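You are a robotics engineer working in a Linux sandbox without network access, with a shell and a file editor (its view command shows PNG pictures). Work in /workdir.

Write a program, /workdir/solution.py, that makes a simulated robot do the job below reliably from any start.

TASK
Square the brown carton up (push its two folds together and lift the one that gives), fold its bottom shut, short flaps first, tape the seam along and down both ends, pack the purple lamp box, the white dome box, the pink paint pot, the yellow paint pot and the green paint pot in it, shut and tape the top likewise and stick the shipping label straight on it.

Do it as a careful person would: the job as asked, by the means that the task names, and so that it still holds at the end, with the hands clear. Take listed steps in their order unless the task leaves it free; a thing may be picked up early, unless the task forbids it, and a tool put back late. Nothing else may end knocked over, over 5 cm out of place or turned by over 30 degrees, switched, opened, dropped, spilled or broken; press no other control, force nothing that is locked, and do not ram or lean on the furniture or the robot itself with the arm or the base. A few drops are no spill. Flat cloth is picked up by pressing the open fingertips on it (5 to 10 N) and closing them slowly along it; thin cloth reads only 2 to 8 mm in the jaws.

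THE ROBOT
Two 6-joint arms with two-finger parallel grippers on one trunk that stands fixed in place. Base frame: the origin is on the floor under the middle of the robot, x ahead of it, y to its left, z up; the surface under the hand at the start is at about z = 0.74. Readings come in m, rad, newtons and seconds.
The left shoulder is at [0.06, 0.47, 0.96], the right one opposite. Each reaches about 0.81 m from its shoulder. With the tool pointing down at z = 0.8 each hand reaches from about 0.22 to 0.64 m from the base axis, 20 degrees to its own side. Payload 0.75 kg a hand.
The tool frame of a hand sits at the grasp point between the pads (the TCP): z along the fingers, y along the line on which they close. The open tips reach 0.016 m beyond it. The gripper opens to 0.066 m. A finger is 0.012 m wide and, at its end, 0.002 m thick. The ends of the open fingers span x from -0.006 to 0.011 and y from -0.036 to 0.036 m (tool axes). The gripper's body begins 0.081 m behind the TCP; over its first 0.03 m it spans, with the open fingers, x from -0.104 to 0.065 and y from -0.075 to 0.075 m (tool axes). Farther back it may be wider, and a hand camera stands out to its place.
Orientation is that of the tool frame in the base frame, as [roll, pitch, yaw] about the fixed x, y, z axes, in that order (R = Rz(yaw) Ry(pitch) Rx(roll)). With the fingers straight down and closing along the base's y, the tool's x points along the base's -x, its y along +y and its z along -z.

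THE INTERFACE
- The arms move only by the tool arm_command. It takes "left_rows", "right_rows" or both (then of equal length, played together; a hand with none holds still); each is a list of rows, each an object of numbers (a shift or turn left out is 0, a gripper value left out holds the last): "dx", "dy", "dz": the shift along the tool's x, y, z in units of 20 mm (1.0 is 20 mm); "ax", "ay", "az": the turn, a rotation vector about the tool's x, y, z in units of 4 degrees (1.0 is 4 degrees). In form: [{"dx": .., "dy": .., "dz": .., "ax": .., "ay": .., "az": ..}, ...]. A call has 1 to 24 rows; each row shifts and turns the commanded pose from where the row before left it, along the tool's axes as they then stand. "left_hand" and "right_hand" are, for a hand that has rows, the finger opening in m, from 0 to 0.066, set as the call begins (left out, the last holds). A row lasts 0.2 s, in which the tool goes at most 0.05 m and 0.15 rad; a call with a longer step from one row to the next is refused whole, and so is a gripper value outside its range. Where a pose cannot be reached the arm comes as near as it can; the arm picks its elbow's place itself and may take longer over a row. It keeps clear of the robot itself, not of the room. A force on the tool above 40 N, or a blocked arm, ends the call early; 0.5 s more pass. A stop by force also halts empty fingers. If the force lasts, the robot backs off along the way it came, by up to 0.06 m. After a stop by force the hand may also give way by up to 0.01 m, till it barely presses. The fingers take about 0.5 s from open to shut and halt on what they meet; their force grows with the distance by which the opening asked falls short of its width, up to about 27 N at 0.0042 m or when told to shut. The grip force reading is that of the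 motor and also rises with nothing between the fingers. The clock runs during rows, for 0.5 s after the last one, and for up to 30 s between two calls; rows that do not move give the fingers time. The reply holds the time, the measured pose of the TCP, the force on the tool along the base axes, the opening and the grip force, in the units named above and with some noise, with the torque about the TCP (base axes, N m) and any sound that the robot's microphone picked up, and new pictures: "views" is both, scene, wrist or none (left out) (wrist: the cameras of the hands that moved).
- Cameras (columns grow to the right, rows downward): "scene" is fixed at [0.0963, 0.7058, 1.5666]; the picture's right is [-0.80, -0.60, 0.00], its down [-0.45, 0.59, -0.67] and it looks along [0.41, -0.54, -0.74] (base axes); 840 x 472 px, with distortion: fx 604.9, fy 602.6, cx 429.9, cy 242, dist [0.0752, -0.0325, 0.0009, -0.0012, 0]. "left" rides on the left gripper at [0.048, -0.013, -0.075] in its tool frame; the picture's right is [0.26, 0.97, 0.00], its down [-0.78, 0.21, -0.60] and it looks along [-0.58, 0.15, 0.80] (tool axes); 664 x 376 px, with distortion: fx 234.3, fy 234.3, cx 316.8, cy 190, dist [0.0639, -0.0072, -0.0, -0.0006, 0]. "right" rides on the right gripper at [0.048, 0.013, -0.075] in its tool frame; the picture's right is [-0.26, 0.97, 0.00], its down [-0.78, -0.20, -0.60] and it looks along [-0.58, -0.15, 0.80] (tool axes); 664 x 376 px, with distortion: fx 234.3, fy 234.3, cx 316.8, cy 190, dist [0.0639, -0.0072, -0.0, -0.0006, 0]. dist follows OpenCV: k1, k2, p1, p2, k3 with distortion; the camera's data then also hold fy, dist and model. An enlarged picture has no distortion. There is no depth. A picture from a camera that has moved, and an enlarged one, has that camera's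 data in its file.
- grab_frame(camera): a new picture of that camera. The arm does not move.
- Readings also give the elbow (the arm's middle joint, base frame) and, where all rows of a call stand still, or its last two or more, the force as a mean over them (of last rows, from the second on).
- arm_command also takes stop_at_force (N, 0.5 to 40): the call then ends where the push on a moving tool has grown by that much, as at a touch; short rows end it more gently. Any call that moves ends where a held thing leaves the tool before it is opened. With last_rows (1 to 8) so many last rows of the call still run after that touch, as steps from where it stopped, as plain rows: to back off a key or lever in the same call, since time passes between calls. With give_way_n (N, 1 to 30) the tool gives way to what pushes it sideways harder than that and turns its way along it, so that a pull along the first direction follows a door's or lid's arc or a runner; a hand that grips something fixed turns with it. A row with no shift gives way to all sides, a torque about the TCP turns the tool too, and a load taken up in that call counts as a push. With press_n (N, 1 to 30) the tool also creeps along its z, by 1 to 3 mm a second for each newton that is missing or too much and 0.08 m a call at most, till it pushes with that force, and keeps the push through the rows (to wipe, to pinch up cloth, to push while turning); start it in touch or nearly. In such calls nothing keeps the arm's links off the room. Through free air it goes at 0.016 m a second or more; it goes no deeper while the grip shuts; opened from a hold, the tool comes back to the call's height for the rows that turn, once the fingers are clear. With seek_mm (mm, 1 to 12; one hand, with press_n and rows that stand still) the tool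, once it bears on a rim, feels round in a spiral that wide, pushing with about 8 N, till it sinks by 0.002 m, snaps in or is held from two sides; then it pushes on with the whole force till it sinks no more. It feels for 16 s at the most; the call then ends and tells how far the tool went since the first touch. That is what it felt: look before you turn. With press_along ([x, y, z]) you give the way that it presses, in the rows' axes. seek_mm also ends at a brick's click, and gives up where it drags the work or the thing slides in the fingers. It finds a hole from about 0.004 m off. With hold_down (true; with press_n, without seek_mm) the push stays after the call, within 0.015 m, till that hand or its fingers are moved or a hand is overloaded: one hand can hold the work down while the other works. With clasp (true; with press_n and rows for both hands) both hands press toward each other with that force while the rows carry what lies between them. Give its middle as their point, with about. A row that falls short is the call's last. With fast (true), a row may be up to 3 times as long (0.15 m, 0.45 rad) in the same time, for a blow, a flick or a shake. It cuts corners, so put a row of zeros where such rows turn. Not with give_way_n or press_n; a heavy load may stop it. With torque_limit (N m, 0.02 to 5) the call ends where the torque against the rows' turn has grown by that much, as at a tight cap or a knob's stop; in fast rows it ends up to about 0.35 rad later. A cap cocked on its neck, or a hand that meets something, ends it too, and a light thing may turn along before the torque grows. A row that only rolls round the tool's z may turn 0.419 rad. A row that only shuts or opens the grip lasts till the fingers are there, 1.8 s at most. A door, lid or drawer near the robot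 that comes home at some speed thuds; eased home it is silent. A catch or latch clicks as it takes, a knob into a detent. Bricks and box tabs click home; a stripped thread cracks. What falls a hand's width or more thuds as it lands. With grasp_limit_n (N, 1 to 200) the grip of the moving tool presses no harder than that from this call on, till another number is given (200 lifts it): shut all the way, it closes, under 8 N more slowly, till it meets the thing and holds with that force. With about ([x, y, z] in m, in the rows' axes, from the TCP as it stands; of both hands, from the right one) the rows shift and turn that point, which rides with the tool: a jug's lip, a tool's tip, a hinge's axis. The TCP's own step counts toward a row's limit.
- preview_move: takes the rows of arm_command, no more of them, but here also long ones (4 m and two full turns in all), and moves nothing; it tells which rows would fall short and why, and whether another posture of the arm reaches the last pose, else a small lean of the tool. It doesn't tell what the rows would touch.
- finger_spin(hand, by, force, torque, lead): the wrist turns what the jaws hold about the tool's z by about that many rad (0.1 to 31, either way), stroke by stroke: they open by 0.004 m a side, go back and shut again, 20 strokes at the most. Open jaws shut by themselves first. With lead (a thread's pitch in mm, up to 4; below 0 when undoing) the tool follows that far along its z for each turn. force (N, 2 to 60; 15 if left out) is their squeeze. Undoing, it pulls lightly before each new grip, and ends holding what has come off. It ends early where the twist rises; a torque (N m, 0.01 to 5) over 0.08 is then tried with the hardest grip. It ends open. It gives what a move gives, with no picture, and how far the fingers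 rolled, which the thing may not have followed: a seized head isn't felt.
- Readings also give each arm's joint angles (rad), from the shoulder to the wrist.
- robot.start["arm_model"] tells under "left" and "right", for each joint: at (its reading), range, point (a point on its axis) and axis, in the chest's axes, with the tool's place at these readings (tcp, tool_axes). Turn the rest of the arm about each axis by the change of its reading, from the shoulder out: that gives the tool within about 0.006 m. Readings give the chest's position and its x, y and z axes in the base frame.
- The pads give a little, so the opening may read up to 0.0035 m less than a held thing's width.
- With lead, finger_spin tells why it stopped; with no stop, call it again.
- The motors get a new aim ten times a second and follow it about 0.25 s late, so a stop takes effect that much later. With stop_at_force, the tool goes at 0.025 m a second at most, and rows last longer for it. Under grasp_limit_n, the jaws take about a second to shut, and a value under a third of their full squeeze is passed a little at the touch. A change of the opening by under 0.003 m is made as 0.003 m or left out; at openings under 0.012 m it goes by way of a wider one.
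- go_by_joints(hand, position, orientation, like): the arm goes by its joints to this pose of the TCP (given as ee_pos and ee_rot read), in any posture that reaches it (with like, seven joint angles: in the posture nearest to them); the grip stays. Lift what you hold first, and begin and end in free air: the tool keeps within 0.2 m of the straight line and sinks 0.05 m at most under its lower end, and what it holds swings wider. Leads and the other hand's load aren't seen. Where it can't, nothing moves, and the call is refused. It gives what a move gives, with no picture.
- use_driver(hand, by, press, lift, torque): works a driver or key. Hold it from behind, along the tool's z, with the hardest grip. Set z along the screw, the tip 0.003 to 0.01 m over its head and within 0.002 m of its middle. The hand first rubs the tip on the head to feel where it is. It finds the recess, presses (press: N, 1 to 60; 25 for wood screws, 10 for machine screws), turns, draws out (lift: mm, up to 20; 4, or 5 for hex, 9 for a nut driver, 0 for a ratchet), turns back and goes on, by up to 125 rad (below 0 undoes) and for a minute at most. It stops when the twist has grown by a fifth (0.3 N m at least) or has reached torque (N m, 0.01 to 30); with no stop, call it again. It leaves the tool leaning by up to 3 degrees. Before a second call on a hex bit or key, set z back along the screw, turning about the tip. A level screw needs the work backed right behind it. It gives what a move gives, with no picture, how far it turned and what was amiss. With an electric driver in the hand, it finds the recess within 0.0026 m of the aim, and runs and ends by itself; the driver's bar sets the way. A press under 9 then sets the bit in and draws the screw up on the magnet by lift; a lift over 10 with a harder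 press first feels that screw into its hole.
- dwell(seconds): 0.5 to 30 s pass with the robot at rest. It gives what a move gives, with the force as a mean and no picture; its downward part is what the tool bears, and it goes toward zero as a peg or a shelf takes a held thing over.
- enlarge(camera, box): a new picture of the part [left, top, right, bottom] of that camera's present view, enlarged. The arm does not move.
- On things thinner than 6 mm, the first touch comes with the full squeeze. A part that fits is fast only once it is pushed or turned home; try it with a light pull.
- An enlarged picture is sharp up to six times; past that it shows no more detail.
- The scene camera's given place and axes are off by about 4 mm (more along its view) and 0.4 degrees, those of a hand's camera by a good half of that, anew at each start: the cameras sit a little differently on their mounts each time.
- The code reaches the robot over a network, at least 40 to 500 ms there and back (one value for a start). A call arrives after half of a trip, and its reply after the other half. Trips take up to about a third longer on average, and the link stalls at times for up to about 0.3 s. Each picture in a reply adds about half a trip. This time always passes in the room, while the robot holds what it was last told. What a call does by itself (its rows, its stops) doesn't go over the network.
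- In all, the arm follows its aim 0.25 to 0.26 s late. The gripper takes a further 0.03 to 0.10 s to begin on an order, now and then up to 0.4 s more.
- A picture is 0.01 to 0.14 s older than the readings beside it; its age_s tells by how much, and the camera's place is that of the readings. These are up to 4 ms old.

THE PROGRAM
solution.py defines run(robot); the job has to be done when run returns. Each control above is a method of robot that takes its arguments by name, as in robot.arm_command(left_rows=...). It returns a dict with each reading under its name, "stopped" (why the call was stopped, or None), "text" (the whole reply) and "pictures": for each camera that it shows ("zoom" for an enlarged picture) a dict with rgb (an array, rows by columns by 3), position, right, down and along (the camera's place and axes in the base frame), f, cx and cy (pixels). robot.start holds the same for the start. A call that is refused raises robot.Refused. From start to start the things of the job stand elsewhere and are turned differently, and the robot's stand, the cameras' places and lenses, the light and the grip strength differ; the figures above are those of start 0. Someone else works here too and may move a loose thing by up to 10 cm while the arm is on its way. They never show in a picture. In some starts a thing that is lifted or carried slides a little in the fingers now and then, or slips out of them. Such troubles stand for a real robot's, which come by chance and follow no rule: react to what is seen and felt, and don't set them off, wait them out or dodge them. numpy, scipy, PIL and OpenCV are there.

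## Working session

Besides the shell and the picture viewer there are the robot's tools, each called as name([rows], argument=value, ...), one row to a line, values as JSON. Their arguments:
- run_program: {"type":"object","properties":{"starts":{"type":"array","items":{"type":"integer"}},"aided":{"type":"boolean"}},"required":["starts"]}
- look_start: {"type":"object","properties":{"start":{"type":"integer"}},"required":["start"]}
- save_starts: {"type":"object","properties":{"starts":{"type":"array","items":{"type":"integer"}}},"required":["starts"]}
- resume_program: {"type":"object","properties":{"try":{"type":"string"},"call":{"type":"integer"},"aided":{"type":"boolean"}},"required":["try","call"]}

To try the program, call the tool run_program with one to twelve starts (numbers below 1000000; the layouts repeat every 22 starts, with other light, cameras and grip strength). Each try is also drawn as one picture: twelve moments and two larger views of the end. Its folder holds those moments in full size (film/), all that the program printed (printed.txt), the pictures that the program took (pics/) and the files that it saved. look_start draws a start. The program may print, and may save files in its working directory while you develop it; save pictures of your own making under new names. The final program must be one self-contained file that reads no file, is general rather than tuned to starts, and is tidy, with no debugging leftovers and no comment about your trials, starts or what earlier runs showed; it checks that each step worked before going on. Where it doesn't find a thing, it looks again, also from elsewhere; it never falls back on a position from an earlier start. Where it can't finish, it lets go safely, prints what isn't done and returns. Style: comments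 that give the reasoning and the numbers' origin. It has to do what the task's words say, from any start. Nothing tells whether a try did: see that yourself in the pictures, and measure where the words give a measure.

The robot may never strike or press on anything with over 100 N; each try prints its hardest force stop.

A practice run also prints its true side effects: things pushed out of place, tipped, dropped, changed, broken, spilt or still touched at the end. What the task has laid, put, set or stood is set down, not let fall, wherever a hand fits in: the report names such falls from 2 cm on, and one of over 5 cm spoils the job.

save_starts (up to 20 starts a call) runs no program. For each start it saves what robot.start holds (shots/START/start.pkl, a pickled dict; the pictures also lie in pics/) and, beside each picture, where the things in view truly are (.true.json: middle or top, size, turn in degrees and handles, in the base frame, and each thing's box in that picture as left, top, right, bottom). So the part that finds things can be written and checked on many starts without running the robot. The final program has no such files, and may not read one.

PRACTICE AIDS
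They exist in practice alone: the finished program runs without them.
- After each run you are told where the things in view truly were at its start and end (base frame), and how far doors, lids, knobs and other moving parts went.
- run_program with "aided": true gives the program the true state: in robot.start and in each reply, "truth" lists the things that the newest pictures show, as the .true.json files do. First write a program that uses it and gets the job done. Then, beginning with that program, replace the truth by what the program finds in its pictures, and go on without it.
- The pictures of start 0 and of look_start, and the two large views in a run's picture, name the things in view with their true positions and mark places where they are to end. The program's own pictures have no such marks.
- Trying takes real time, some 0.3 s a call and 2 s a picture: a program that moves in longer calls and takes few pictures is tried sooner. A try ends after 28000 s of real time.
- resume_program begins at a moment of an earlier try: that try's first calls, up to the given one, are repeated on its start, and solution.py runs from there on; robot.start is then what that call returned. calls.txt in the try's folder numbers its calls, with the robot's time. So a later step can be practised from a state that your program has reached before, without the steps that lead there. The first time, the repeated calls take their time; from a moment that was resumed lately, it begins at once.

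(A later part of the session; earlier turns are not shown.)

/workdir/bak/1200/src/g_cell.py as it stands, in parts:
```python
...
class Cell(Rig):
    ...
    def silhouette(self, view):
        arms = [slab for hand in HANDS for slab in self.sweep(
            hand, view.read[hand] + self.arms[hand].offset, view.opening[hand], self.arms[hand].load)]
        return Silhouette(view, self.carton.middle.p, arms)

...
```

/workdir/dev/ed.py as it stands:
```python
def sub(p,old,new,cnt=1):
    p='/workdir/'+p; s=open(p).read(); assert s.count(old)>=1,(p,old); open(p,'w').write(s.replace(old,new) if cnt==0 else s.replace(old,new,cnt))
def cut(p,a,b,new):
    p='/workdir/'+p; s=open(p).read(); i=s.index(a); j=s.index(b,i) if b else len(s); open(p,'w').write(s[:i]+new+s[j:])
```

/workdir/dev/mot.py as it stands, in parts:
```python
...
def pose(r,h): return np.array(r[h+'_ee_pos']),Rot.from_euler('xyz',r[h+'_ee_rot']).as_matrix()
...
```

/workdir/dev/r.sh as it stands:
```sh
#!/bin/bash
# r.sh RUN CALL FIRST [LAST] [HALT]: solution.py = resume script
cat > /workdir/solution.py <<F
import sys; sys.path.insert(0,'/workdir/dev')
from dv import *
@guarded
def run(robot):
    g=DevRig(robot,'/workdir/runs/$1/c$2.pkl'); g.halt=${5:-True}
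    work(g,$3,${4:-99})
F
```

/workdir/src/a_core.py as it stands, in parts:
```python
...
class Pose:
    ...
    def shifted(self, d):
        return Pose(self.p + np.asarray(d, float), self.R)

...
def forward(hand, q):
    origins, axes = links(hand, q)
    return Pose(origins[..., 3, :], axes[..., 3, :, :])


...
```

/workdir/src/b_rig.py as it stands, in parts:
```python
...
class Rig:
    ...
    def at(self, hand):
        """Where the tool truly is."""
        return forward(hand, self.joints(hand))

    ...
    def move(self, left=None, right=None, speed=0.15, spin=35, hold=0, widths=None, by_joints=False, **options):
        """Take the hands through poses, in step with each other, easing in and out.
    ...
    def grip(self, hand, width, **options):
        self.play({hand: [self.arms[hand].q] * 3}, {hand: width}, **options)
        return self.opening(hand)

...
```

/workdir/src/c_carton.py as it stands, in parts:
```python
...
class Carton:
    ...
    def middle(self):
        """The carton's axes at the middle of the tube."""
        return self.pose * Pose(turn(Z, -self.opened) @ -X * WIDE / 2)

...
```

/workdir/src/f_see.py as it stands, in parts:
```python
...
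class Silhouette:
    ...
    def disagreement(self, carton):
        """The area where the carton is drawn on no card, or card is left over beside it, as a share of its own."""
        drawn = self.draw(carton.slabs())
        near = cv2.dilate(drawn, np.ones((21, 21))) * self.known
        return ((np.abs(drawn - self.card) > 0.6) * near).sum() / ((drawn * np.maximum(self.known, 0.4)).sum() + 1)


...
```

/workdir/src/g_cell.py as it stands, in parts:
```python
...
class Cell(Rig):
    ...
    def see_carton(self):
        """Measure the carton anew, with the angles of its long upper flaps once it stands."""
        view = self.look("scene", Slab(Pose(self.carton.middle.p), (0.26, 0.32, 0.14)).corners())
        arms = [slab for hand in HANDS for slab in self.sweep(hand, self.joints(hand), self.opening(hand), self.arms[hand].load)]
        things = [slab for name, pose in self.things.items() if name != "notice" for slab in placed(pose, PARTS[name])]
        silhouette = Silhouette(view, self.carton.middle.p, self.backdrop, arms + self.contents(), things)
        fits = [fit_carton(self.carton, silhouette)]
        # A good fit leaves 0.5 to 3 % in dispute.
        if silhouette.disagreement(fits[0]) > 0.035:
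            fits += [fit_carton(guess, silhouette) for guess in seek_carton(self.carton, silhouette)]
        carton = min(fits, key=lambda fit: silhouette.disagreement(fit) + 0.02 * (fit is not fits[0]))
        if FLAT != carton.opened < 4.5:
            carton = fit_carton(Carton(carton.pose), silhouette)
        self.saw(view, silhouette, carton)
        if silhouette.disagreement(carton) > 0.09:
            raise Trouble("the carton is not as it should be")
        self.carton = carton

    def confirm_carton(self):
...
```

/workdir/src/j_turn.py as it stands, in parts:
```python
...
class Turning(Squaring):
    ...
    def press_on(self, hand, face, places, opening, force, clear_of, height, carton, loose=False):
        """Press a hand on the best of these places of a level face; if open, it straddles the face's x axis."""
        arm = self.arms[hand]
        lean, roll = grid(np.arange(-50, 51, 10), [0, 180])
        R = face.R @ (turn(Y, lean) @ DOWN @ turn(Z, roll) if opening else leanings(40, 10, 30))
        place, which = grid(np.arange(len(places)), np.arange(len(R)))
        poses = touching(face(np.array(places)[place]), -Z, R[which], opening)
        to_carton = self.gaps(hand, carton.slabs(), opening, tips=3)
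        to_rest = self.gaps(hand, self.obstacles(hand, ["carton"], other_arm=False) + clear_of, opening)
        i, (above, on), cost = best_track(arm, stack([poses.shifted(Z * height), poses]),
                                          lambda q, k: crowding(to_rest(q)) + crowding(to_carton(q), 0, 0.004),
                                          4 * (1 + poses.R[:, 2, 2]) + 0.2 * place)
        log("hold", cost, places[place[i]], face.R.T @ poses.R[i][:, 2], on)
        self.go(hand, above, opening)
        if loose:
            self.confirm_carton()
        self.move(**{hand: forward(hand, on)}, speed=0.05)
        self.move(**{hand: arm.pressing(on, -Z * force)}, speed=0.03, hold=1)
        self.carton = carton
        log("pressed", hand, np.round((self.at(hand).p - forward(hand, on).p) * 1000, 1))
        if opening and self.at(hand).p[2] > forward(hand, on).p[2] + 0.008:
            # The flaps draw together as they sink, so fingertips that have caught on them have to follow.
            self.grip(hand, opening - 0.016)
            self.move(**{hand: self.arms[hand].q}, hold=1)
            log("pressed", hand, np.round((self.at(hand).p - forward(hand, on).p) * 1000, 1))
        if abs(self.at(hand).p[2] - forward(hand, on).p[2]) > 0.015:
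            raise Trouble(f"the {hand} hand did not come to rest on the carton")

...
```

```bash
cd /workdir; cat dev/dv.py
```

```text
# development helpers: loads the source parts into one namespace
import glob, os, pickle, builtins, time, json
for _f in sorted(glob.glob('/workdir/src/*.py')): exec(compile(open(_f).read(),_f,'exec'))
np.set_printoptions(precision=4,suppress=True,linewidth=200)
def log(*a):
    with open('log.txt','a') as f: builtins.print(*a,file=f)
SHORT={'brown carton':'C'}
class DevRig(Job):
    T={}
    def __init__(s,robot,state=None):
        s.T={}; s.n=0; s.track=[]
        for t in robot.start.get('truth') or []: s.T[t['name']]=t
        if state:
            st=pickle.load(open(state,'rb')); s.blank(); s.__dict__.update(st); s.robot=robot; SHOULDER.update(st.get('shoulder',{}))
            for a in s.arms.values():
                for k,v in Arm(a.hand).__dict__.items(): a.__dict__.setdefault(k,v)
            if isinstance(s.packed,list): s.packed={n:s.carton.deck.inv()*s.things.pop(n) for n in s.packed}
            if 'backdrop' not in st and hasattr(robot,'arm_command'): old_backdrop(s,os.path.dirname(state))
            if 'edge' not in st: s.bound_table(); s.set_bias()
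        else: Job.__init__(s,robot)
    def set_bias(s):
        if 'brown carton' in s.T: s.bias=(s.carton.slabs()[0].pose.p-s.T['brown carton']['centre'])*[1,1,0]
    def call(s,name,**a):
        r=Rig.call(s,name,**a); s.n+=1
        for t in r.get('truth') or []: t['n']=s.n; s.T[t['name']]=t
        if 'left_ee_pos' in r:
            with open('rec.pkl','ab') as f: pickle.dump([(h,None,s.read_joints(h),s.arms[h].q-s.arms[h].offset,s.arms[h].drive,s.arms[h].weight,r[h+'_force'],r[h+'_wrist_torque'],s.n) for h in HANDS if s.arms[h].sent is not None],f)
            extra=[l for l in r['text'].split('\n') if not l.startswith(('stops so far','left_','right_','clock','chest','left joints','right joints'))]
            if extra or r['stopped']: log('   call',s.n,r['stopped'],extra)
        return r
    def save(s,name):
        d={k:v for k,v in s.__dict__.items() if k not in('robot','views','track')}; d['shoulder']=dict(SHOULDER); d['reply']={k:v for k,v in s.reply.items() if k!='pictures'}
        pickle.dump(d,open(f'c{s.n}.pkl','wb')); log('SAVED',name,'after call',s.n)
    def rep(s,tag='',hands=HANDS):
        o=f"[{tag}] n={s.n} t={s.reply['clock']}"
        for h in hands:
            p=s.at(h); a=s.arms[h].aim
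            o+=f"\n   {h[0]} p={np.round(p.p,3)} e={np.round((p.p-a.p)*1000).astype(int)} a={np.round(np.degrees(rotvec(p.R@a.R.T)),1)} F={np.round(s.reply[h+'_force']).astype(int)} w={s.reply[h+'_width']} eq={np.round(np.degrees(s.joints(h)-s.arms[h].q),1)} q={np.round(s.joints(h),2)}"
        log(o)
    def car(s,tag=''):
        o=f'   CARTON {tag} n={s.n}:'
        t=s.T.get('brown carton')
        if t: o+=f"{'' if t.get('n')==s.n else ' (old)'} c={t['centre']} yaw={t['yaw']} tilt={t['tilt']}"
        for n,t in sorted(s.T.items(),key=lambda kv:kv[0].split()[-2:][::-1]+[kv[0]]):
            if 'now' in t and t.get('n')==s.n:
                w=n.split()[2:]; o+=f" {w[0][0].upper()}{w[1][0]}={t['now']:.0f}"
        log(o)
    def true_carton(s):
        t=s.T['brown carton']; P={k[13:]:v for k,v in s.T.items() if k.startswith('brown carton ') and 'pivot' in v}
        fresh={k:v for k,v in P.items() if v.get('n')==t.get('n')}
        x=rot_z(np.radians(t['yaw']+180))[:,0]
        z=[-np.array(v['axis']) if False else np.array(v['axis']) for k,v in fresh.items() if k.endswith('wall')]
        return t,fresh
def loadview(path):
    c=json.load(open(path.replace('.png','.json'))); c['rgb']=cv2.imread(path)[:,:,::-1].copy(); return c
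def show(ims,cols=2,scale=1.0,out='/workdir/v/m1.png'):
    h=max(i.shape[0] for i in ims); w=max(i.shape[1] for i in ims); rows=(len(ims)+cols-1)//cols
    M=np.zeros((h*rows,w*cols,3),np.uint8)
    for k,i in enumerate(ims): M[k//cols*h:k//cols*h+i.shape[0],k%cols*w:k%cols*w+i.shape[1]]=i
    cv2.imwrite(out,cv2.resize(M,None,fx=scale,fy=scale,interpolation=cv2.INTER_AREA)[:,:,::-1])
def dots(im,uv,col=(0,255,0),r=1):
    for p in uv:
        if np.all(np.abs(p)<3000): cv2.circle(im,(int(round(p[0]*4)),int(round(p[1]*4))),int(r*4),col,-1,cv2.LINE_AA,2)
    return im
def snap(g,c=(0.47,0.03,0.83),r=(0.2,0.27,0.12)): return g.look('scene',Slab(Pose(c),r).corners())
def gunlog(g,tag=''):
    t=g.T['red tape gun']; p=g.at('right').inv()
    c=p(t['centre']); h=p(t['handles'][0])
    log(f"   GUN {tag} n={g.n}/{t['n']} c={t['centre']} yaw={t['yaw']} tilt={t['tilt']} in tool: c={np.round(c*1000)} h={np.round(h*1000)} w={g.opening('right')} ff={g.reply['right_finger_force']} F={np.round(g.reply['right_force'],1)} T={g.reply['right_wrist_torque']}",[k for k in t if k not in('name','centre','size','yaw','tilt','foot_top_z','handles','n')])
TIPC=vec(0.0045,0,0.016)
def touch(point,R,push,opening=0.0,depth=0.0):
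    "tool pose whose tip's foremost corner touches the plane through point (push = direction into it)"
    push=unit(push); back=0.0055*abs(R[:,0]@push)+(opening/2+0.002)*abs(R[:,1]@push)
    return Pose(np.array(point,float)+push*(depth-back)-R@TIPC,R)
def tcarton(g):
    "centre frame of the tube from the truth: x along long wall, z toward top flaps"
    T={k[13:]:v for k,v in g.T.items() if k.startswith('brown carton ') and v.get('n')==g.n and 'pivot' in v}
    return T
def parts(g):
    for k,v in sorted(tcarton(g).items()): log('      ',k,v['centre'],v['axis'],v['now'])
def reach(hand,*poses):
    for P in poses: builtins.print(hand,np.round(P.p,3),np.round(P.R[:,2],2),[np.round(q,2) for q in postures(hand,P)])
def swing(hand,a,b,point,n=12,arc=0.0):
    "wrist joints go straight from a to b while the tool-fixed point goes straight"
    pa,pb=forward(hand,a)(point),forward(hand,b)(point); out=[]; q=a.copy()
    for t in np.arange(1,n+1)/n:
        q=np.r_[q[:3],(a+(b-a)*t)[3:]]; goal=pa+(pb-pa)*t+Z*arc*np.sin(np.pi*t)
        for _ in range(8):
            P,ax,pt=chain(hand,q); p=P(point); J=np.cross(ax[:3],p-pt[:3]).T
            q[:3]+=np.clip(np.linalg.solve(J,goal-p),-0.2,0.2)
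        out.append(q.copy())
    return out

def settle(g,hand,n=2):
    arm=g.arms[hand]
    for _ in range(n):
        arm.trim=arm.trim+(arm.q-g.joints(hand))*0.9; g.play({hand:[arm.q]*2})
def drawshape(im,view,shape,k=0,col=(0,255,0)):
    E=[(a,b) for a in range(8) for b in range(a) if bin(a^b).count('1')==1]
    for p,R,h in zip(shape.p[k],shape.R[k],shape.half):
        c=Slab(Pose(p,R),h).corners()
        for a,b in E:
            uv=view.project(np.linspace(c[a],c[b],6))
            if np.abs(uv).max()<999: cv2.polylines(im,[np.round(uv*4).astype(np.int32)],False,col,1,cv2.LINE_AA,2)
    return im
NAMES={'lamp':'purple lamp box','dome':'white dome box','pink':'pink paint pot','yellow':'yellow paint pot','green':'green paint pot','feeder':'label feeder','label':'shipping label'}
def things_from_truth(g):
    for k,n in list(NAMES.items())+[('gun',n) for n in g.T if 'tape gun' in n]:
        if n in g.T and k!='feeder': t=g.T[n]; g.things[k]=Pose(t['centre'],turn(Z,t['yaw']))
def carton_from_truth(g):
    "fits the carton's frame to the true places of its parts; flaps that are not listed keep their angle"
    n=max(v.get('n',0) for k,v in g.T.items() if k.startswith('brown carton'))
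    P={k[13:]:v for k,v in g.T.items() if k.startswith('brown carton ') and 'pivot' in v and v.get('n',0)==n}
    C=Carton(Pose(),g.carton.opened,g.carton.flaps)
    for k,v in P.items():
        w=k.split()
        if w[1]=='wall': C.opened=v['now'] if w[0]!='back' else 180-v['now']
        else: C.flaps[w[0],1 if w[1]=='top' else -1]=v['now']
    S={s.name:s for s in C.slabs()}; a=[]; b=[]
    for k,v in P.items():
        w=k.split(); e={'wall':0,'top':1,'bottom':-1}[w[1]]
        a.append(S[w[0],e].pose.p); b.append(v['centre'])
        if e: a.append(C.flap(w[0],e)[0].p); b.append(v['pivot'])
    if g.T['brown carton'].get('n',0)==n: a.append(S['front',0].pose.p); b.append(g.T['brown carton']['centre'])
    a,b=np.array(a),np.array(b); R=Rotation.align_vectors(b-b.mean(0),a-a.mean(0))[0].as_matrix()
    C.pose=Pose(b.mean(0)-R@a.mean(0),R); return C
def _see(g,*a,**k):
    g.carton=carton_from_truth(g); things_from_truth(g); m=g.carton.middle
    log('   truth carton',np.round(m.p,4),'x',np.round(m.R[:,0],3),'z',np.round(m.R[:,2],3),g.carton.opened)
def _saw(g,view,sil,c):
    free=[(w,c.end_up) for w in LONG_WALLS] if c.stands else []
    pickle.dump(([view],g.carton,free,c,g.T,g.n,[sil]),open(f'see{g.n:03d}.pkl','wb'))
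    o=f'   SAW n={g.n} d={sil.disagreement(c):.3f} moved={g.carton.middle.gap(c.middle)[0]*1000:.0f} mid={np.round(c.middle.p,3)} open={c.opened:.1f} '+' '.join(f'{k[0][0]}{k[1]}={c.flaps[k]:.0f}' for k in free)
    try:
        t=carton_from_truth(g); b=getattr(g,'bias',np.zeros(3)); o+=f' | err={np.round((c.middle.p-t.middle.p-b)*1000,1)} {np.round(np.degrees(rotvec(c.pose.R@t.pose.R.T)),1)} true open={t.opened:.0f} '+' '.join(f'{t.flaps[k]:.0f}' for k in free)
    except Exception as e: o+=' no truth'
    log(o)
def _sawt(g,name,seen):
    t=truth_of(g,name) if g.T else None; b=getattr(g,'bias',np.zeros(3))
    log('   SAW',name,g.n,seen and np.round((seen.p-g.things[name].p)*1000,1),'err',seen and t and (np.round((seen.p-t.p-b)*1000,1),round((seen.gap(t)[1]+2)%SYMMETRY[name]-2,1)))
DevRig.saw=_saw; DevRig.saw_thing=_sawt
def _note(g,tag): g.rep(tag); g.car()
DevRig.note=_note
def roll(g,tag):
    H=g.at('right')*g.gun_held; G=g.carton.deck.inv()*H; b=getattr(g,'bias',np.zeros(3))
    t=g.T['red tape gun']; c=H.inv()(t['centre']+b); d=H.inv()(t['handles'][0]+b)-c
    pry=np.degrees(np.arctan2(-d[1],-d[0]))-10.7; dr=np.degrees(np.arctan2(d[2],-d[0]))
    true=G*Pose(c,turn(Z,pry)@turn(Y,dr))
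    log(f"  {np.round(np.array(tag)*[1000,1000,1,1,1]).astype(int)} n={g.n} roller={np.round(G(ROLLER)*1000).astype(int)} true={np.round(true(ROLLER)*1000).astype(int)} pitch={np.degrees(np.arctan2(G.R[2,0],-G.R[0,0])):.0f} pry={pry:.0f} dr={dr:.0f} c={np.round(c*1000).astype(int)} t6={g.bears('right')[5]:.2f} w={g.opening('right')*1000:.1f} ff={g.reply['right_finger_force']:.0f} C={np.round(np.array(g.T['brown carton']['centre'][:2])*1000).astype(int)}")
def gq(g,x,z,pitch,ang=0,f=0,near=None):
    q=g.right.solve(g.gun_on_deck(np.array(x),z,pitch)*g.gun_held.inv(),near)
    return g.right.pressing(q,-f*(g.carton.deck.R@vec(np.sin(np.radians(ang)),0,np.cos(np.radians(ang)))),g.gun_held(ROLLER))
def rolls(g,stops,speed=0.03,spin=15,hold=1):
    stops=np.array([g.last_stop]+list(stops),float); out=[]; q=g.right.q
    for a,b in zip(stops,stops[1:]):
        n=int(np.max(np.abs(b-a)[:3]/(0.012,0.012,5)))+1
        for x,z,p,fx,fz in np.linspace(a,b,n+1)[1:]:
            q=g.right.solve(g.gun_on_deck(np.array(x),z,p)*g.gun_held.inv(),q)
            out.append(g.right.pressing(q,g.carton.deck.R@vec(fx,0,fz),g.gun_held(ROLLER)))
    g.last_stop=stops[-1]; g.move(right=out,speed=speed,spin=spin,hold=hold); roll(g,np.round(stops[-1],3))
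    return (g.carton.deck.inv()*g.at('right')*g.gun_held)(ROLLER)
def gunsweep(g,stops):
    out=[]; q=g.right.q
    for x,z,p in stops:
        q=g.right.solve(g.gun_on_deck(np.array(x),z,p)*g.gun_held.inv(),q); s=Shape.arm('right',q,0.022,g.right.load)
        out+=[Slab(Pose(p,R),h) for p,R,h in zip(s.p[0],s.R[0],s.half)]
    return out

def guarded(f):
    import traceback
    def run(robot):
        try: f(robot)
        except Exception: log(traceback.format_exc()); builtins.print('EXC',traceback.format_exc().splitlines()[-1])
    return run
def truth_of(g,k):
    t=g.T.get(NAMES.get(k,'red tape gun')); return t and Pose(t['centre'],turn(Z,t['yaw']))

def _sawr(g,name,seen):
    t=truth_of(g,name) if g.T else None; b=getattr(g,'bias',np.zeros(3)); last=g.things[name]
    if not seen or last.gap(seen)[0]>0.006 or (t and np.linalg.norm((t.p-last.p+b)[:2])>0.007):
        log('   ROUND',name,g.n,'moved',seen and np.round((seen.p-last.p)*1000),'true',t and np.round((t.p+b-last.p)*1000))
def _held(g,hand,name,tag):
    if name=='gun' and 'red tape gun' in g.T: return droop(g,tag)
    t=g.T.get(NAMES.get(name,'red tape gun')); b=getattr(g,'bias',np.zeros(3))
    if t: log(f"   HELD {name} {tag} n={g.n}/{t.get('n')} w={g.opening(hand)} in tool={np.round(g.at(hand).inv()(t['centre']+b)*1000)} tilt={t.get('tilt')} yaw={t['yaw']}"+(f" deck={np.round(g.carton.deck.inv()(t['centre']+b)*1000)}" if tag in('placed','laid','stuck') else ''))
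def _trouble(g,e):
    import traceback
    log('TROUBLE',g.n,e,' '.join(f'{f.name}:{f.lineno}' for f in traceback.extract_tb(e.__traceback__)[1:])); g.note('trouble')
    if getattr(g,'halt',False): raise RuntimeError(str(e))
DevRig.saw_round=_sawr; DevRig.held=_held; DevRig.trouble=_trouble
def work(g,first=0,last=99):
    for k,st in list(enumerate(g.steps()))[first:last]:
        g.k=k; t0=time.process_time(); log(f'=== {k} {st[1].__name__}',*st[2:],'n',g.n,'clock',g.reply['clock']); g.attempt(*st[1:])
    g.look_round(); g.save('end'); log('DONE',g.reply['clock'],'cpu',time.process_time())
def droop(g,tag=''):
    t=g.T['red tape gun']; p=(g.at('right')*GUN_GRIP.inv()).inv(); b=getattr(g,'bias',np.zeros(3))
    c=p(t['centre']+b); h=p(t['handles'][0]+b); d=h-c
    log(f"   DROOP {tag} n={g.n}/{t['n']} t={g.reply['clock']} {np.degrees(np.arctan2(d[2],-d[0])):.1f} yaw {np.degrees(np.arctan2(-d[1],-d[0])):.1f} c={np.round(c*1000)} h={np.round(h*1000)} tilt={t['tilt']} w={g.opening('right')} ff={g.reply['right_finger_force']} model={np.round(np.degrees(rotvec((GUN_GRIP*g.gun_held).R)),1)}")
def old_backdrop(g,d):
    st=d.split('start')[1]; d=[x for x in sorted(glob.glob(f'/workdir/runs/*_start{st}'))[::-1] if glob.glob(x+'/pics/00[56]_scene.png') and glob.glob(x+'/see02*.pkl')][0]
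    v=View(loadview(sorted(glob.glob(d+'/pics/00[56]_scene.png'))[0])); v.camera='scene'; g.place(v)
    keep=g.carton; g.carton=pickle.load(open(sorted(glob.glob(d+'/see02*.pkl'))[0],'rb'))[1]; g.paint_out(v); g.carton=keep
def _sawp(g,name,seen):
    t=truth_of(g,name) if g.T else None; b=getattr(g,'bias',np.zeros(3)); o=f'   PACKED {name} n={g.n} seen={bool(seen)} at={np.round(g.packed[name].p[:2]*1000)} jut={g.jut(name)*1000:.0f}'
    if t:
        try:
            d=carton_from_truth(g).deck.inv()*t; o+=f" true={np.round(d.p*1000)} ({g.T[NAMES[name]].get('n')}) tilt={g.T[NAMES[name]].get('tilt')}"
        except Exception: pass
    log(o)
DevRig.saw_packed=_sawp
```

```bash
cd /workdir; cat src/b_rig.py; grep -n "call 2[12]" -A8 runs/095_start23/log.txt | cut -c1-260 | head -50
```

```text
# ------------------------------------------------------------------ motion

# A moving joint trails its aim by its friction, and sags under its load; both were measured from
# the readings of slow moves (degrees, and degrees per N m of weight's torque).
FRICTION = np.radians(vec(0.20, 0.65, 0.35, 0.20, 0.27, 0.20))
FRICTION_BY_LOAD = np.radians(vec(0, 0.075, 0.03, 0, 0, 0))
SAG = np.radians(vec(0, 0.21, 0.07, 0.3, 0.3, 0))
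GIVE = np.radians(vec(0.3, 0.21, 0.09, 0.3, 0.3, 4.5))       # how far a joint yields to 1 N m from outside
OPEN = 0.066
TIP = vec(0.0045, 0, 0.016)       # midway between the fingertips, in the tool's frame
DOWN = axes_zy(-Z, Y)


class Arm:
    """One arm. Poses and joint angles here are the true ones: the readings plus `offset`."""

    def __init__(self, hand):
        self.hand = hand
        self.offset = np.zeros(6)     # true joint angles less their readings
        self.mount = Pose()           # the hand camera's true place, in its given frame
        self.q = None                 # joint angles last aimed at
        self.drive = np.zeros(6)      # which way each joint was last driven, from -1 to 1
        self.trim = np.zeros(6)       # further lead, learnt from the readings while settling
        self.sent = None              # the pose that the robot holds as its command
        self.width = OPEN
        self.unload()

    def unload(self):
        self.carried = None           # the name of what it carries
        self.load = []                # the boxes of that, in the tool's frame
        self.weight = (0.0, TIP)      # its weight (N), and where that acts

    @property
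    def aim(self):
        return forward(self.hand, self.q)

    def slack(self, q):
        """How far (rad) the joints are from their stops; a straight elbow counts as a stop."""
        read = q - self.offset
        return min(np.min(read - JOINT_MIN), np.min(JOINT_MAX - read), read[2] - 0.25)

    def bend(self, q):
        return q[4] - self.offset[4]

    def solve(self, pose, near=None):
        q = nearest_posture(self.hand, pose, self.q if near is None else near)
        if q is None or self.slack(q) < 0.02:
            raise Trouble(f"the {self.hand} hand cannot reach {np.round(pose.p, 3)}")
        return q

    def pressing(self, q, force, point=TIP):
        """The angles to aim at so that, held at q by what it touches, the tool exerts this force."""
        return q + GIVE * force_torque(self.hand, q, force, point)

    def command(self, q):
        """The pose to command so that the arm comes to the joint angles q."""
        # A joint's lead swings over within a tenth of a degree of travel the other way.
        self.drive = np.clip(self.drive + (q - self.q) / np.radians(0.1), -1, 1)
        self.q = q
        own, carried = gravity_torque(self.hand, q), force_torque(self.hand, q, -Z * self.weight[0], self.weight[1])
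        lead = self.drive * (FRICTION + FRICTION_BY_LOAD * np.abs(own + carried)) - SAG * own - GIVE * carried + self.trim
        read = np.clip(q - self.offset + lead, JOINT_MIN + 0.005, JOINT_MAX - 0.005)
        read[2] = max(read[2], 0.21)
        return as_read(self.hand, read)

    def row(self, q):
        """The row of arm_command that leads on to q (its units are 20 mm and 4 degrees)."""
        target = self.command(q)
        # A swing of the lead can overrun a row's limit (50 mm, 8.6 degrees); the next row makes it up.
        excess = max(np.array(self.sent.gap(target)) / (0.049, 8.4))
        if excess > 1:
            target = self.sent.toward(target, 1 / excess)
        step, self.sent = self.sent.inv() * target, target
        values = np.r_[step.p / 0.02, np.degrees(rotvec(step.R)) / 4]
        return dict(zip(("dx", "dy", "dz", "ax", "ay", "az"), map(float, values)))


class Rig:
    """Both arms and the cameras, with the errors of their readings taken out."""

    def __init__(self, robot):
        self.robot = robot
        self.arms = {hand: Arm(hand) for hand in HANDS}
        self.left, self.right = self.arms["left"], self.arms["right"]
        self.scene = View(robot.start["pictures"]["scene"])
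        self.scene_fix = Pose()       # the scene camera's true place, in its given frame
        self.reply = robot.start
        self.heard = ""               # the sounds since this was last emptied
        for arm in self.arms.values():
            arm.q = self.joints(arm.hand)
            arm.width = self.reply[arm.hand + "_width"]

    def call(self, name, **arguments):
        try:
            reply = getattr(self.robot, name)(**arguments)
        except self.robot.Refused as refusal:
            raise NoWay(f"the robot refused a call ({refusal})") from None
        if "left_ee_pos" in reply:
            self.reply = reply
        self.heard += "".join(line for line in reply.get("text", "").splitlines() if line.startswith("heard"))
        return reply

    def read_joints(self, hand):
        return np.array(self.reply[hand + "_joint angles"], float)[[0, 1, 3, 4, 5, 6]]

    def joints(self, hand):
        return self.read_joints(hand) + self.arms[hand].offset

    def at(self, hand):
        """Where the tool truly is."""
        return forward(hand, self.joints(hand))

    def opening(self, hand):
        return self.reply[hand + "_width"]

    def jump(self, hand, q):
        """Go by joints. This also makes the robot's command known exactly, which rows never do."""
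        arm = self.arms[hand]
        before, target = arm.q, arm.command(q)
        try:
            reply = self.call("go_by_joints", hand=hand, position=target.p.tolist(), like=np.insert(q - arm.offset, 2, 0.0).tolist(),
                              orientation=Rotation.from_matrix(target.R).as_euler("xyz").tolist())
        except NoWay:
            arm.q = before
            raise
        arm.sent = target
        return reply

    def play(self, tracks, widths=None, **arguments):
        """Run lists of joint angles, one entry to a row of 0.2 s, for one hand or both."""
        for hand, track in tracks.items():
            arm = self.arms[hand]
            arguments[hand + "_rows"] = [arm.row(q) for q in track]
            if widths and widths.get(hand) is not None:
                arm.width = arguments[hand + "_hand"] = float(widths[hand])
        reply = self.call("arm_command", **arguments)
        if reply["stopped"] or "out of reach" in reply["text"]:
            self.after_stop(tracks, reply)
        return reply

    def after_stop(self, hands, reply):
        for hand in hands:
            arm = self.arms[hand]
            arm.q, arm.trim = self.joints(hand), np.zeros(6)
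            self.jump(hand, arm.q)
        raise Trouble(f"a move was stopped ({reply['stopped'] or 'out of reach'})")

    def travel(self, hand, way, **options):
        """Go through postures by the joints. Rows cannot pass a straight wrist, so go_by_joints does that part."""
        arm = self.arms[hand]
        for q in way:
            if arm.bend(arm.q) * arm.bend(q) > 0:
                self.move(**{hand: q}, **options)
            else:
                self.jump(hand, q)

    def move(self, left=None, right=None, speed=0.15, spin=35, hold=0, widths=None, by_joints=False, **options):
        """Take the hands through poses, in step with each other, easing in and out.

        speed is in m/s and spin in degrees/s. Between poses the tool goes straight, or with
        by_joints the joints do; then joint angles may be given in place of poses."""
        ways = {hand: way if isinstance(way, list) else [way]
                for hand, way in zip(HANDS, (left, right)) if way is not None}
        legs = max([len(way) for way in ways.values()], default=1)
        for hand in widths or {}:
            ways.setdefault(hand, [self.arms[hand].q])
        fine = {hand: self.trace(hand, way + way[-1:] * (legs - len(way)), by_joints) for hand, way in ways.items()}
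        # The time for each fine step is set by whichever hand, or joint, needs longest for it.
        steps = np.full(len(next(iter(fine.values()))) - 1, 1e-6)
        for hand, track in fine.items():
            poses = [forward(hand, q) for q in track]
            gaps = np.array([a.gap(b) for a, b in zip(poses, poses[1:])])
            swing = np.degrees(np.abs(np.diff(track, axis=0)).max(1))
            steps = np.max([steps, gaps[:, 0] / speed, gaps[:, 1] / spin, swing / (1.5 * spin)], axis=0)
        clock = np.r_[0, np.cumsum(steps)]
        # An abrupt start or stop makes the soft joints overshoot, and a load slip. The arms stop after each call.
        ramp = 1 + int(max(self.arms[hand].weight[0] for hand in ways))
        calls = int(np.ceil(clock[-1] / 0.2 / (22 - ramp)))
        rising = np.arange(1, np.ceil(clock[-1] / 0.2 / calls) + ramp + 1) / (ramp + 1)
        pace = np.minimum(1, np.minimum(rising, rising[::-1]))
        for k in range(calls):
            last = k == calls - 1
            times = (k + np.r_[np.cumsum(pace) / pace.sum(), np.ones(hold * last)]) / calls * clock[-1]
            reply = self.play({hand: np.array([np.interp(times, clock, joint) for joint in track.T]).T for hand, track in fine.items()},
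                              widths, **(options if last else {}))
        return reply

    def trace(self, hand, way, by_joints, pieces=16):
        """Joint angles in fine steps along a way, from the present aim on."""
        arm = self.arms[hand]
        track = [arm.q]
        for goal in way:
            begin = track[-1]
            shares = np.arange(1, pieces + 1) / pieces
            if by_joints or not isinstance(goal, Pose):
                end = arm.solve(goal, begin) if isinstance(goal, Pose) else goal
                track += [begin + (end - begin) * t for t in shares]
                continue
            for t in shares:
                track.append(arm.solve(forward(hand, begin).toward(goal, t), track[-1]))
                if np.abs(track[-1] - track[-2]).max() > 1.2:
                    raise Trouble(f"the {hand} wrist would have to flip on its way")
        return np.array(track)

    def grip(self, hand, width, **options):
        self.play({hand: [self.arms[hand].q] * 3}, {hand: width}, **options)
        return self.opening(hand)

    def look(self, camera, around=None):
        """A new picture; with points `around`, the scene camera's is enlarged to just hold them."""
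        if around is None:
            return self.view(camera, self.call("grab_frame", camera=camera)["pictures"][camera])
        uv = self.scene.project(around, self.scene.given * self.scene_fix)
        box = np.r_[np.maximum(uv.min(0), 0), np.minimum(uv.max(0), self.scene.size - 1)]
        return self.view(camera, self.call("enlarge", camera=camera, box=[int(v) for v in box])["pictures"]["zoom"])

    def view(self, camera, picture):
        """A picture just taken, with the true place of its camera and the arms as they stand in it."""
        view = View(picture)
        view.camera, view.read = camera, {hand: self.read_joints(hand) for hand in HANDS}
        view.opening = {hand: self.opening(hand) for hand in HANDS}
        if camera != "scene":
            view.given = as_read(camera, view.read[camera]).inv() * view.given
        self.place(view)
        return view

    def place(self, view):
        arm = self.arms.get(view.camera)
        view.pose = forward(arm.hand, view.read[arm.hand] + arm.offset) * view.given * arm.mount if arm else view.given * self.scene_fix
181:   call 220 stopped in row 10 (right hand): the held thing left the tool; the commanded pose is now the measured one ['stopped in row 10 (right hand): the held thing left the tool; the commanded pose is now the measured one']
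182-TROUBLE 221 a move was stopped (stopped in row 10 (right hand): the held thing left the tool; the commanded pose is now the measured one) tape:231 lay_strip:198 take_gun:123 move:186 play:140 after_stop:148
183-[trouble] n=221 t=568.0
184-   l p=[0.347 0.024 0.947] e=[ 1 -5 22] a=[-2.4 -1.8 -0.3] F=[-1  0  6] w=0.065 eq=[ 0.3 -2.  -0.5 -0.4 -0.5  0.2] q=[ 1.03  0.42  1.41 -0.13  0.98  0.36]
185-   r p=[ 0.413 -0.454  0.816] e=[ 0 -1  1] a=[ 0.1 -0.6  0.6] F=[-4  2  1] w=0.0 eq=[-0.1  0.  -0.1  0.  -0.2 -0.8] q=[-0.32  0.47  2.   -2.37 -1.1  -0.75]
186-   CARTON  n=221: c=[0.335, -0.08, 0.876] yaw=-42.0 tilt=90 Bb=90 Fb=90 Lb=93 Rb=93 Lt=-0 Bw=91 Lw=89
187-   SAW n=230 d=0.019 moved=1 mid=[ 0.398 -0.019  0.876] open=85.1 f-1=53 b-1=58 | err=[ 7.  -2.8 -0.2] [-0.   0.   1.5] true open=89 54 54
188-   ROUND dome 232 moved [0. 0. 0.] true [-9.  3.  0.]
189-   ROUND gun 232 moved [-6. 10.  0.] true [-12.   9.   0.]
```

```bash
cd /workdir; grep -h "^pressed" runs/09[25]_start*/log.txt | awk '{gsub(/[\[\]]/,""); print $NF}' | sort -n | awk '{a[NR]=$1} END{print NR, a[1],a[2],a[3],a[int(NR/2)],a[NR-5],a[NR-4],a[NR-3],a[NR-2],a[NR-1],a[NR]}'; sed -n 150,269p src/f_see.py; grep -h "TROUBLE.*was moved" runs/09[25]_start*/log.txt | awk '{print $3,$4,$5,$6,$7}' | sort | uniq -c
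```

```text
154 -4.9 -4.2 -4.1 -0.8 15.6 15.6 16.1 16.2 16.3 16.5
            dx, dy, turns = grid(np.arange(-3, 4) * step, np.arange(-3, 4) * step, yaw + yaws)
            poses = Pose(middle + np.c_[dx, dy, 0 * dx], turn(Z, turns) @ R)
            uv = view.project(poses[:, None](points).reshape(-1, 3)).reshape(len(dx), -1, 2)
            right = np.maximum(np.where(coloured, np.minimum(view.sample(image, uv) / 0.6 - 1, 1), -1),
                               np.where(black, view.sample(dark, uv) * np.where(coloured, 0.5, 0.8), -1))
            fits = np.nansum(right * np.maximum(apply(poses.R[:, None], out) @ unit(view.pose.p - middle), 0), 1) * 16 / 1900
            best = fits.argmax()
            middle, yaw, yaws = poses.p[best], turns[best], np.arange(-3, 4) * step * 500 * (len(yaws) > 1)
        return fits[best], poses[best]
    (standing, _), (lying, pose) = fit(0.02, np.eye(3), np.zeros(1)), fit(0.023, turn(Y, 90), np.arange(0, 360, 20))
    log("tipped?", name, round(standing, 2), round(lying, 2), pose.p)
    return pose if lying > max(0.5, standing + 0.1) else None


def find_notice(views):
    """The foot of the instruction sheet at the back of the table: white, 420 mm wide, leaning back by 15 degrees."""
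    foot = np.array([(0, y, 0, -1, 0, 0, 0) for y in np.linspace(-0.205, 0.205, 30)])
    sides = np.array([(0.26 * up, k * 0.21, 0.97 * up, 0, k, 0, 0) for k in (-1, 1) for up in np.linspace(0.01, 0.12, 8)])
    x, y, yaw = grid(np.arange(0.55, 0.95, 0.005), np.arange(-0.2, 0.21, 0.04), np.arange(-20, 21, 2))
    poses, images = Pose(np.c_[x, y, 0 * x + TABLE], turn(Z, yaw)), [[likeness(view, "white")] for view in views]
    fits = np.max([contrast(view, image, foot, poses, 0.005) for view, image in zip(views, images)], axis=0)
    if fits.max() < 0.5:
        return None
    # The foot gives the line that it stands on, and the sides its place along that line.
    poses = poses[fits.argmax()] * Pose(np.outer(np.arange(-0.2, 0.2, 0.004), Y))
    return poses[np.argmax(sum(contrast(view, image, np.r_[foot, sides, sides], poses, 0.008) for view, image in zip(views, images)))]


# ------------------------------------------------------- finding the carton

class Silhouette:
    """A view's card-coloured pixels, redrawn as a small picture without distortion round a point."""
    SIZE, FIELD = 256, 0.3            # pixels, and metres to either side of that point

    def __init__(self, view, middle, backdrop, covers, things):
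        """backdrop is a view of the same camera with the carton painted out.

        covers are boxes that may hide card, and things are boxes that may also look like it."""
        self.eye = Pose(view.pose.p, axes_zy(middle - view.pose.p, -Z))
        self.focal = self.SIZE / 2 * np.linalg.norm(middle - view.pose.p) / self.FIELD
        self.card, lit = self.redraw(view)
        front = [slab for slab in covers + things if np.linalg.norm(slab.pose.p - self.eye.p) < np.linalg.norm(middle - self.eye.p) + 0.15]
        hidden, alike = (cv2.dilate(mask, np.ones((5, 5))) for mask in (
            self.draw(front), np.maximum(self.draw(things), np.minimum(2 * self.redraw(backdrop)[0], 1))))
        # Brown proves nothing in front of wood or tape; its lack proves nothing in deep shade or behind something.
        self.known = self.card * (1 - alike) + (1 - self.card) * cv2.erode(lit, np.ones((3, 3))) * (1 - hidden)

    def redraw(self, view):
        """How brown and how well lit each pixel is, from 0 to 1."""
        row, column = grid(*[(np.arange(self.SIZE) - self.SIZE / 2) / self.focal] * 2)
        uv = view.project(self.eye(np.c_[column, row, 0 * row + 1])).reshape(self.SIZE, self.SIZE, 2).astype(np.float32)
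        layers = np.dstack([(brownness(view.rgb) - 0.2) / 0.3, view.rgb.max(2) / 20 - 1]).clip(0, 1).astype(np.float32)
        return cv2.split(cv2.remap(cv2.GaussianBlur(layers, (0, 0), 0.4 * view.focal[0] / self.focal), uv, None, cv2.INTER_LINEAR))

    def draw(self, slabs, scale=1.0, fine=3):
        picture = np.zeros((self.SIZE * fine,) * 2, np.uint8)
        for corners in self.eye.inv()(np.array([slab.corners() for slab in slabs]).reshape(-1, 8, 3)):
            if corners[:, 2].min() > 0.02:
                uv = (corners[:, :2] / corners[:, 2:] * self.focal * scale + self.SIZE / 2 + 0.5) * fine - 0.5
                cv2.fillConvexPoly(picture, cv2.convexHull(np.rint(uv * 16).astype(np.int32)), 255, cv2.LINE_8, 4)
        return cv2.resize(picture, (self.SIZE,) * 2, interpolation=cv2.INTER_AREA).astype(np.float32) / 255

    def misfit(self, slabs, scale, blur):
        difference = cv2.GaussianBlur(((self.draw(slabs, scale) - self.card) * self.known).astype(np.float32), (0, 0), blur)
        return difference[::int(blur), ::int(blur)].ravel() * int(blur)

    def disagreement(self, carton):
        """The area where the carton is drawn on no card, or card is left over beside it, as a share of its own."""
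        drawn = self.draw(carton.slabs())
        near = cv2.dilate(drawn, np.ones((21, 21))) * self.known
        return ((np.abs(drawn - self.card) > 0.6) * near).sum() / ((drawn * np.maximum(self.known, 0.4)).sum() + 1)


def fit_carton(carton, silhouette):
    """Slide, turn and shear the carton, and swing its upper flaps, till it covers just the card in the picture."""
    def varied(x):
        pose = carton.pose.turned(Z, x[2], carton.middle.p).shifted((x[0] / 1000, x[1] / 1000, 0))
        return Carton(pose, carton.opened + x[3] * shears, carton.flaps).folded(
            {flap: carton.flaps[flap] + angle for flap, angle in zip(free, x[5:])})

    def misfit(x, blur):
        # The camera's distance may be 2 % off, so the drawing's scale is left free too.
        return silhouette.misfit(varied(x).slabs(), 1 + x[4] / 100, blur)

    # A flap that is shut, or a short one that has not been touched, is known well enough.
    free = [(wall, carton.end_up) for wall in WALLS
            if carton.stands and carton.flaps[wall, carton.end_up] not in ((90,) if wall in LONG_WALLS else (0, 90))]
    shears = carton.opened > FLAT and not carton.shut
    x, steps = np.zeros(5 + len(free)), np.r_[2, 2, 0.8, 1, 0.5, [2] * len(free)]
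    stiffness = np.r_[0.001, 0.001, 0.003, 0.1, 2, [0.02] * len(free)]    # a weak pull toward what is expected
    for blur in (12, 12, 8, 8, 5, 0, 3, 3, 1.5, 1.5):
        if not blur:
            # A flap that is far from where it should be gives no slope to follow, so each is tried all round.
            for k, flap in enumerate(free, 5):
                tries = np.r_[x[k], np.arange(-70, 100, 15) - carton.flaps[flap]]
                x[k] = min(tries, key=lambda a: np.sum(misfit(np.r_[x[:k], a, x[k + 1:]], 3) ** 2) + stiffness[k] * a * a)
            continue
        now = misfit(x, blur)
        slopes = np.array([misfit(x + step, blur) - misfit(x - step, blur) for step in np.diag(steps)]) / (2 * steps[:, None])
        held = stiffness + (np.arange(len(x)) > 2) * 100 * (blur > 5)
        x -= np.linalg.solve(slopes @ slopes.T + np.diag(held), slopes @ now + stiffness * x)
    return varied(x)


def seek_carton(carton, silhouette):
    """Guesses for a carton that is not as it was left: tipped a quarter turn, swung, sheared and slid."""
    guesses, score = [], (2 * silhouette.card - 1) * silhouette.known
    for tip, yaw, opened in zip(*grid([0, -90, 90], np.arange(-60, 61, 20), [SQUARE] if carton.shut else [FLAT, 20, 45, 70, 90, 110])):
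        guess = Carton(Pose(R=turn(Z, yaw) @ carton.pose.R @ turn(X, tip)), opened, carton.flaps)
        if not carton.shut and max(guess.pose.R[2, 1], -guess.pose.R[2, 2]) < 0.7:
            continue                  # an open tube looks the same either way up
        lowest = min(slab.corners()[:, 2].min() for slab in guess.slabs())
        guess.pose = guess.pose.shifted((carton.middle.p - guess.middle.p) * [1, 1, 0] + Z * (TABLE - lowest))
        match = cv2.matchTemplate(np.pad(score, 56), silhouette.draw(guess.slabs()), cv2.TM_CCORR)
        row, column = np.array(np.unravel_index(match.argmax(), match.shape)) - 56
        ray = silhouette.eye.R @ vec(column, row, silhouette.focal)
        spot = silhouette.eye.p + ray * (carton.middle.p - silhouette.eye.p)[2] / ray[2]
        guess.pose = guess.pose.shifted(spot - carton.middle.p)
        guesses.append((match.max(), guess))
    return [guess for _, guess in sorted(guesses, key=lambda found: -found[0])[:6]]
      7 the carton was moved splay:75
      1 the green was moved square:216
      3 the gun was moved tape:224
      4 the label was moved label:37
      1 the lamp was moved square:216
      5 the pink was moved pack:124
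```

```bash
cd /workdir; cat dev/t_sv.py; cd dev; python - <<'E'
from ed import *
sub('src/b_rig.py','''            self.after_stop(tracks, reply)
        return reply

    def after_stop(self, hands, reply):
        for hand in hands:
            arm = self.arms[hand]
            arm.q, arm.trim''','''            self.after_stop(reply)
        return reply

    def after_stop(self, reply):
        """A stop leaves both hands commanded to wherever they are, also one that was only pressing on something."""
        for hand, arm in self.arms.items():
            arm.q, arm.trim''')
sub('src/j_turn.py','''        if opening and self.at(hand).p[2] > forward(hand, on).p[2] + 0.008:
            # The flaps draw together as they sink, so fingertips that have caught on them have to follow.
            self.grip(hand, opening - 0.016)
            self.move(**{hand: self.arms[hand].q}, hold=1)
            log("pressed", hand, np.round((self.at(hand).p - forward(hand, on).p) * 1000, 1))
        if abs(self.at(hand).p[2] - forward(hand, on).p[2]) > 0.015:''','''        # On a shut carton the hand comes to rest within 5 mm of the height expected.
        if abs(self.at(hand).p[2] - forward(hand, on).p[2]) > 0.009 + 0.001 * self.tries:''')
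E
python t_sv.py 096_start23/see311
```

```text
from real import *
ims=[]
for f in sys.argv[1:]:
    (v,),c0,free,c,T,n,(s,)=pickle.load(open('/workdir/runs/'+f+'.pkl','rb'))
    row,col=grid(*[(np.arange(512)-256)/s.focal/2]*2); uv=v.project(s.eye(np.c_[col,row,0*row+1])).reshape(512,512,2).astype(np.float32)
    rgb=cv2.remap(v.rgb,uv,None,cv2.INTER_LINEAR); rgb=np.clip(255*(rgb/255)**0.7,0,255).astype(np.uint8)
    m=cv2.resize((np.dstack([s.card,s.draw(c.slabs()),1-s.known])*255).astype(np.uint8),(512,512))
    ims+=[rgb[90:430,100:420],m[90:430,100:420]]
show(ims,4)
```

View /workdir/v/m1.png

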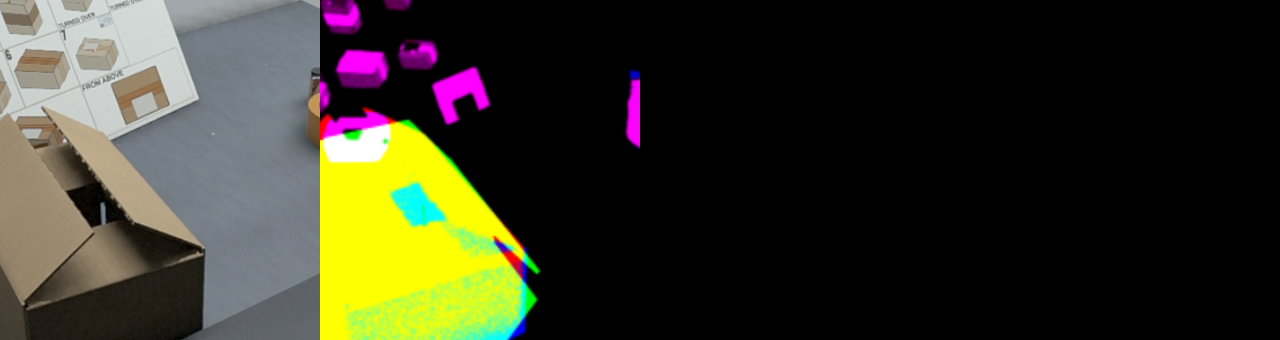

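```bash
cd /workdir/dev; python - <<'E'
from ed import *
sub('src/g_cell.py','''        if silhouette.disagreement(carton) > 0.09:
            raise''','''        if silhouette.disagreement(carton) > 0.09:
            # It may be partly out of the picture, so the next one is taken round where it seems to be.
            self.carton.pose = self.carton.pose.shifted((carton.middle.p - self.carton.middle.p) * [1, 1, 0])
            raise''')
E
cd ..; grep -H "TROUBLE.*carton was moved" -B2 runs/0[5-9]*/log.txt | grep SAW | grep -v start37 | cut -c1-200 | tail -20; grep -n "SAVED\|===" runs/095_start23/log.txt | head -20; dev/r.sh 095_start23 210 4 5 False; ls runs/095_start23/c*.pkl
```

```text
runs/084_start30/log.txt-   SAW n=460 d=0.029 moved=18 mid=[0.411 0.04  0.793] open=88.0 f1=-15 b1=7 | err=[-2.4 -1.3  0.6] [-0.  -0.  -0.2] true open=88 -13 4
5:=== 0 square n 25 clock 59.5
8:SAVED square_0_0 after call 28
41:SAVED square_0_1 after call 63
56:SAVED cleared after call 81
57:SAVED flat after call 81
69:SAVED square_0_2 after call 99
71:SAVED cleared after call 99
72:SAVED flat after call 99
101:=== 1 stand_up -1 n 125 clock 287.2
104:SAVED stand_up-1_0_0 after call 128
123:=== 2 fold_short_flaps n 138 clock 316.7
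126:SAVED fold_short_flaps_-1_0 after call 142
143:SAVED fold_short_flaps_-1_1 after call 162
153:=== 3 fold_long_flaps n 172 clock 451.3
156:SAVED fold_long_flaps_-1_0 after call 180
165:=== 4 tape n 191 clock 512.4
168:SAVED tape_-1_0 after call 200
190:SAVED tape_-1_1 after call 232
203:SAVED tape_-1_2 after call 242
216:SAVED tape_-1_3 after call 252
runs/095_start23/c128.pkl
runs/095_start23/c142.pkl
runs/095_start23/c162.pkl
runs/095_start23/c180.pkl
runs/095_start23/c200.pkl
runs/095_start23/c232.pkl
runs/095_start23/c242.pkl
runs/095_start23/c252.pkl
runs/095_start23/c262.pkl
runs/095_start23/c272.pkl
runs/095_start23/c28.pkl
runs/095_start23/c282.pkl
runs/095_start23/c63.pkl
runs/095_start23/c81.pkl
runs/095_start23/c99.pkl
```

```bash
cd /workdir; dev/r.sh 095_start23 200 4 5 False; cat solution.py
```

```text
import sys; sys.path.insert(0,'/workdir/dev')
from dv import *
@guarded
def run(robot):
    g=DevRig(robot,'/workdir/runs/095_start23/c200.pkl'); g.halt=False
    work(g,4,5)
```

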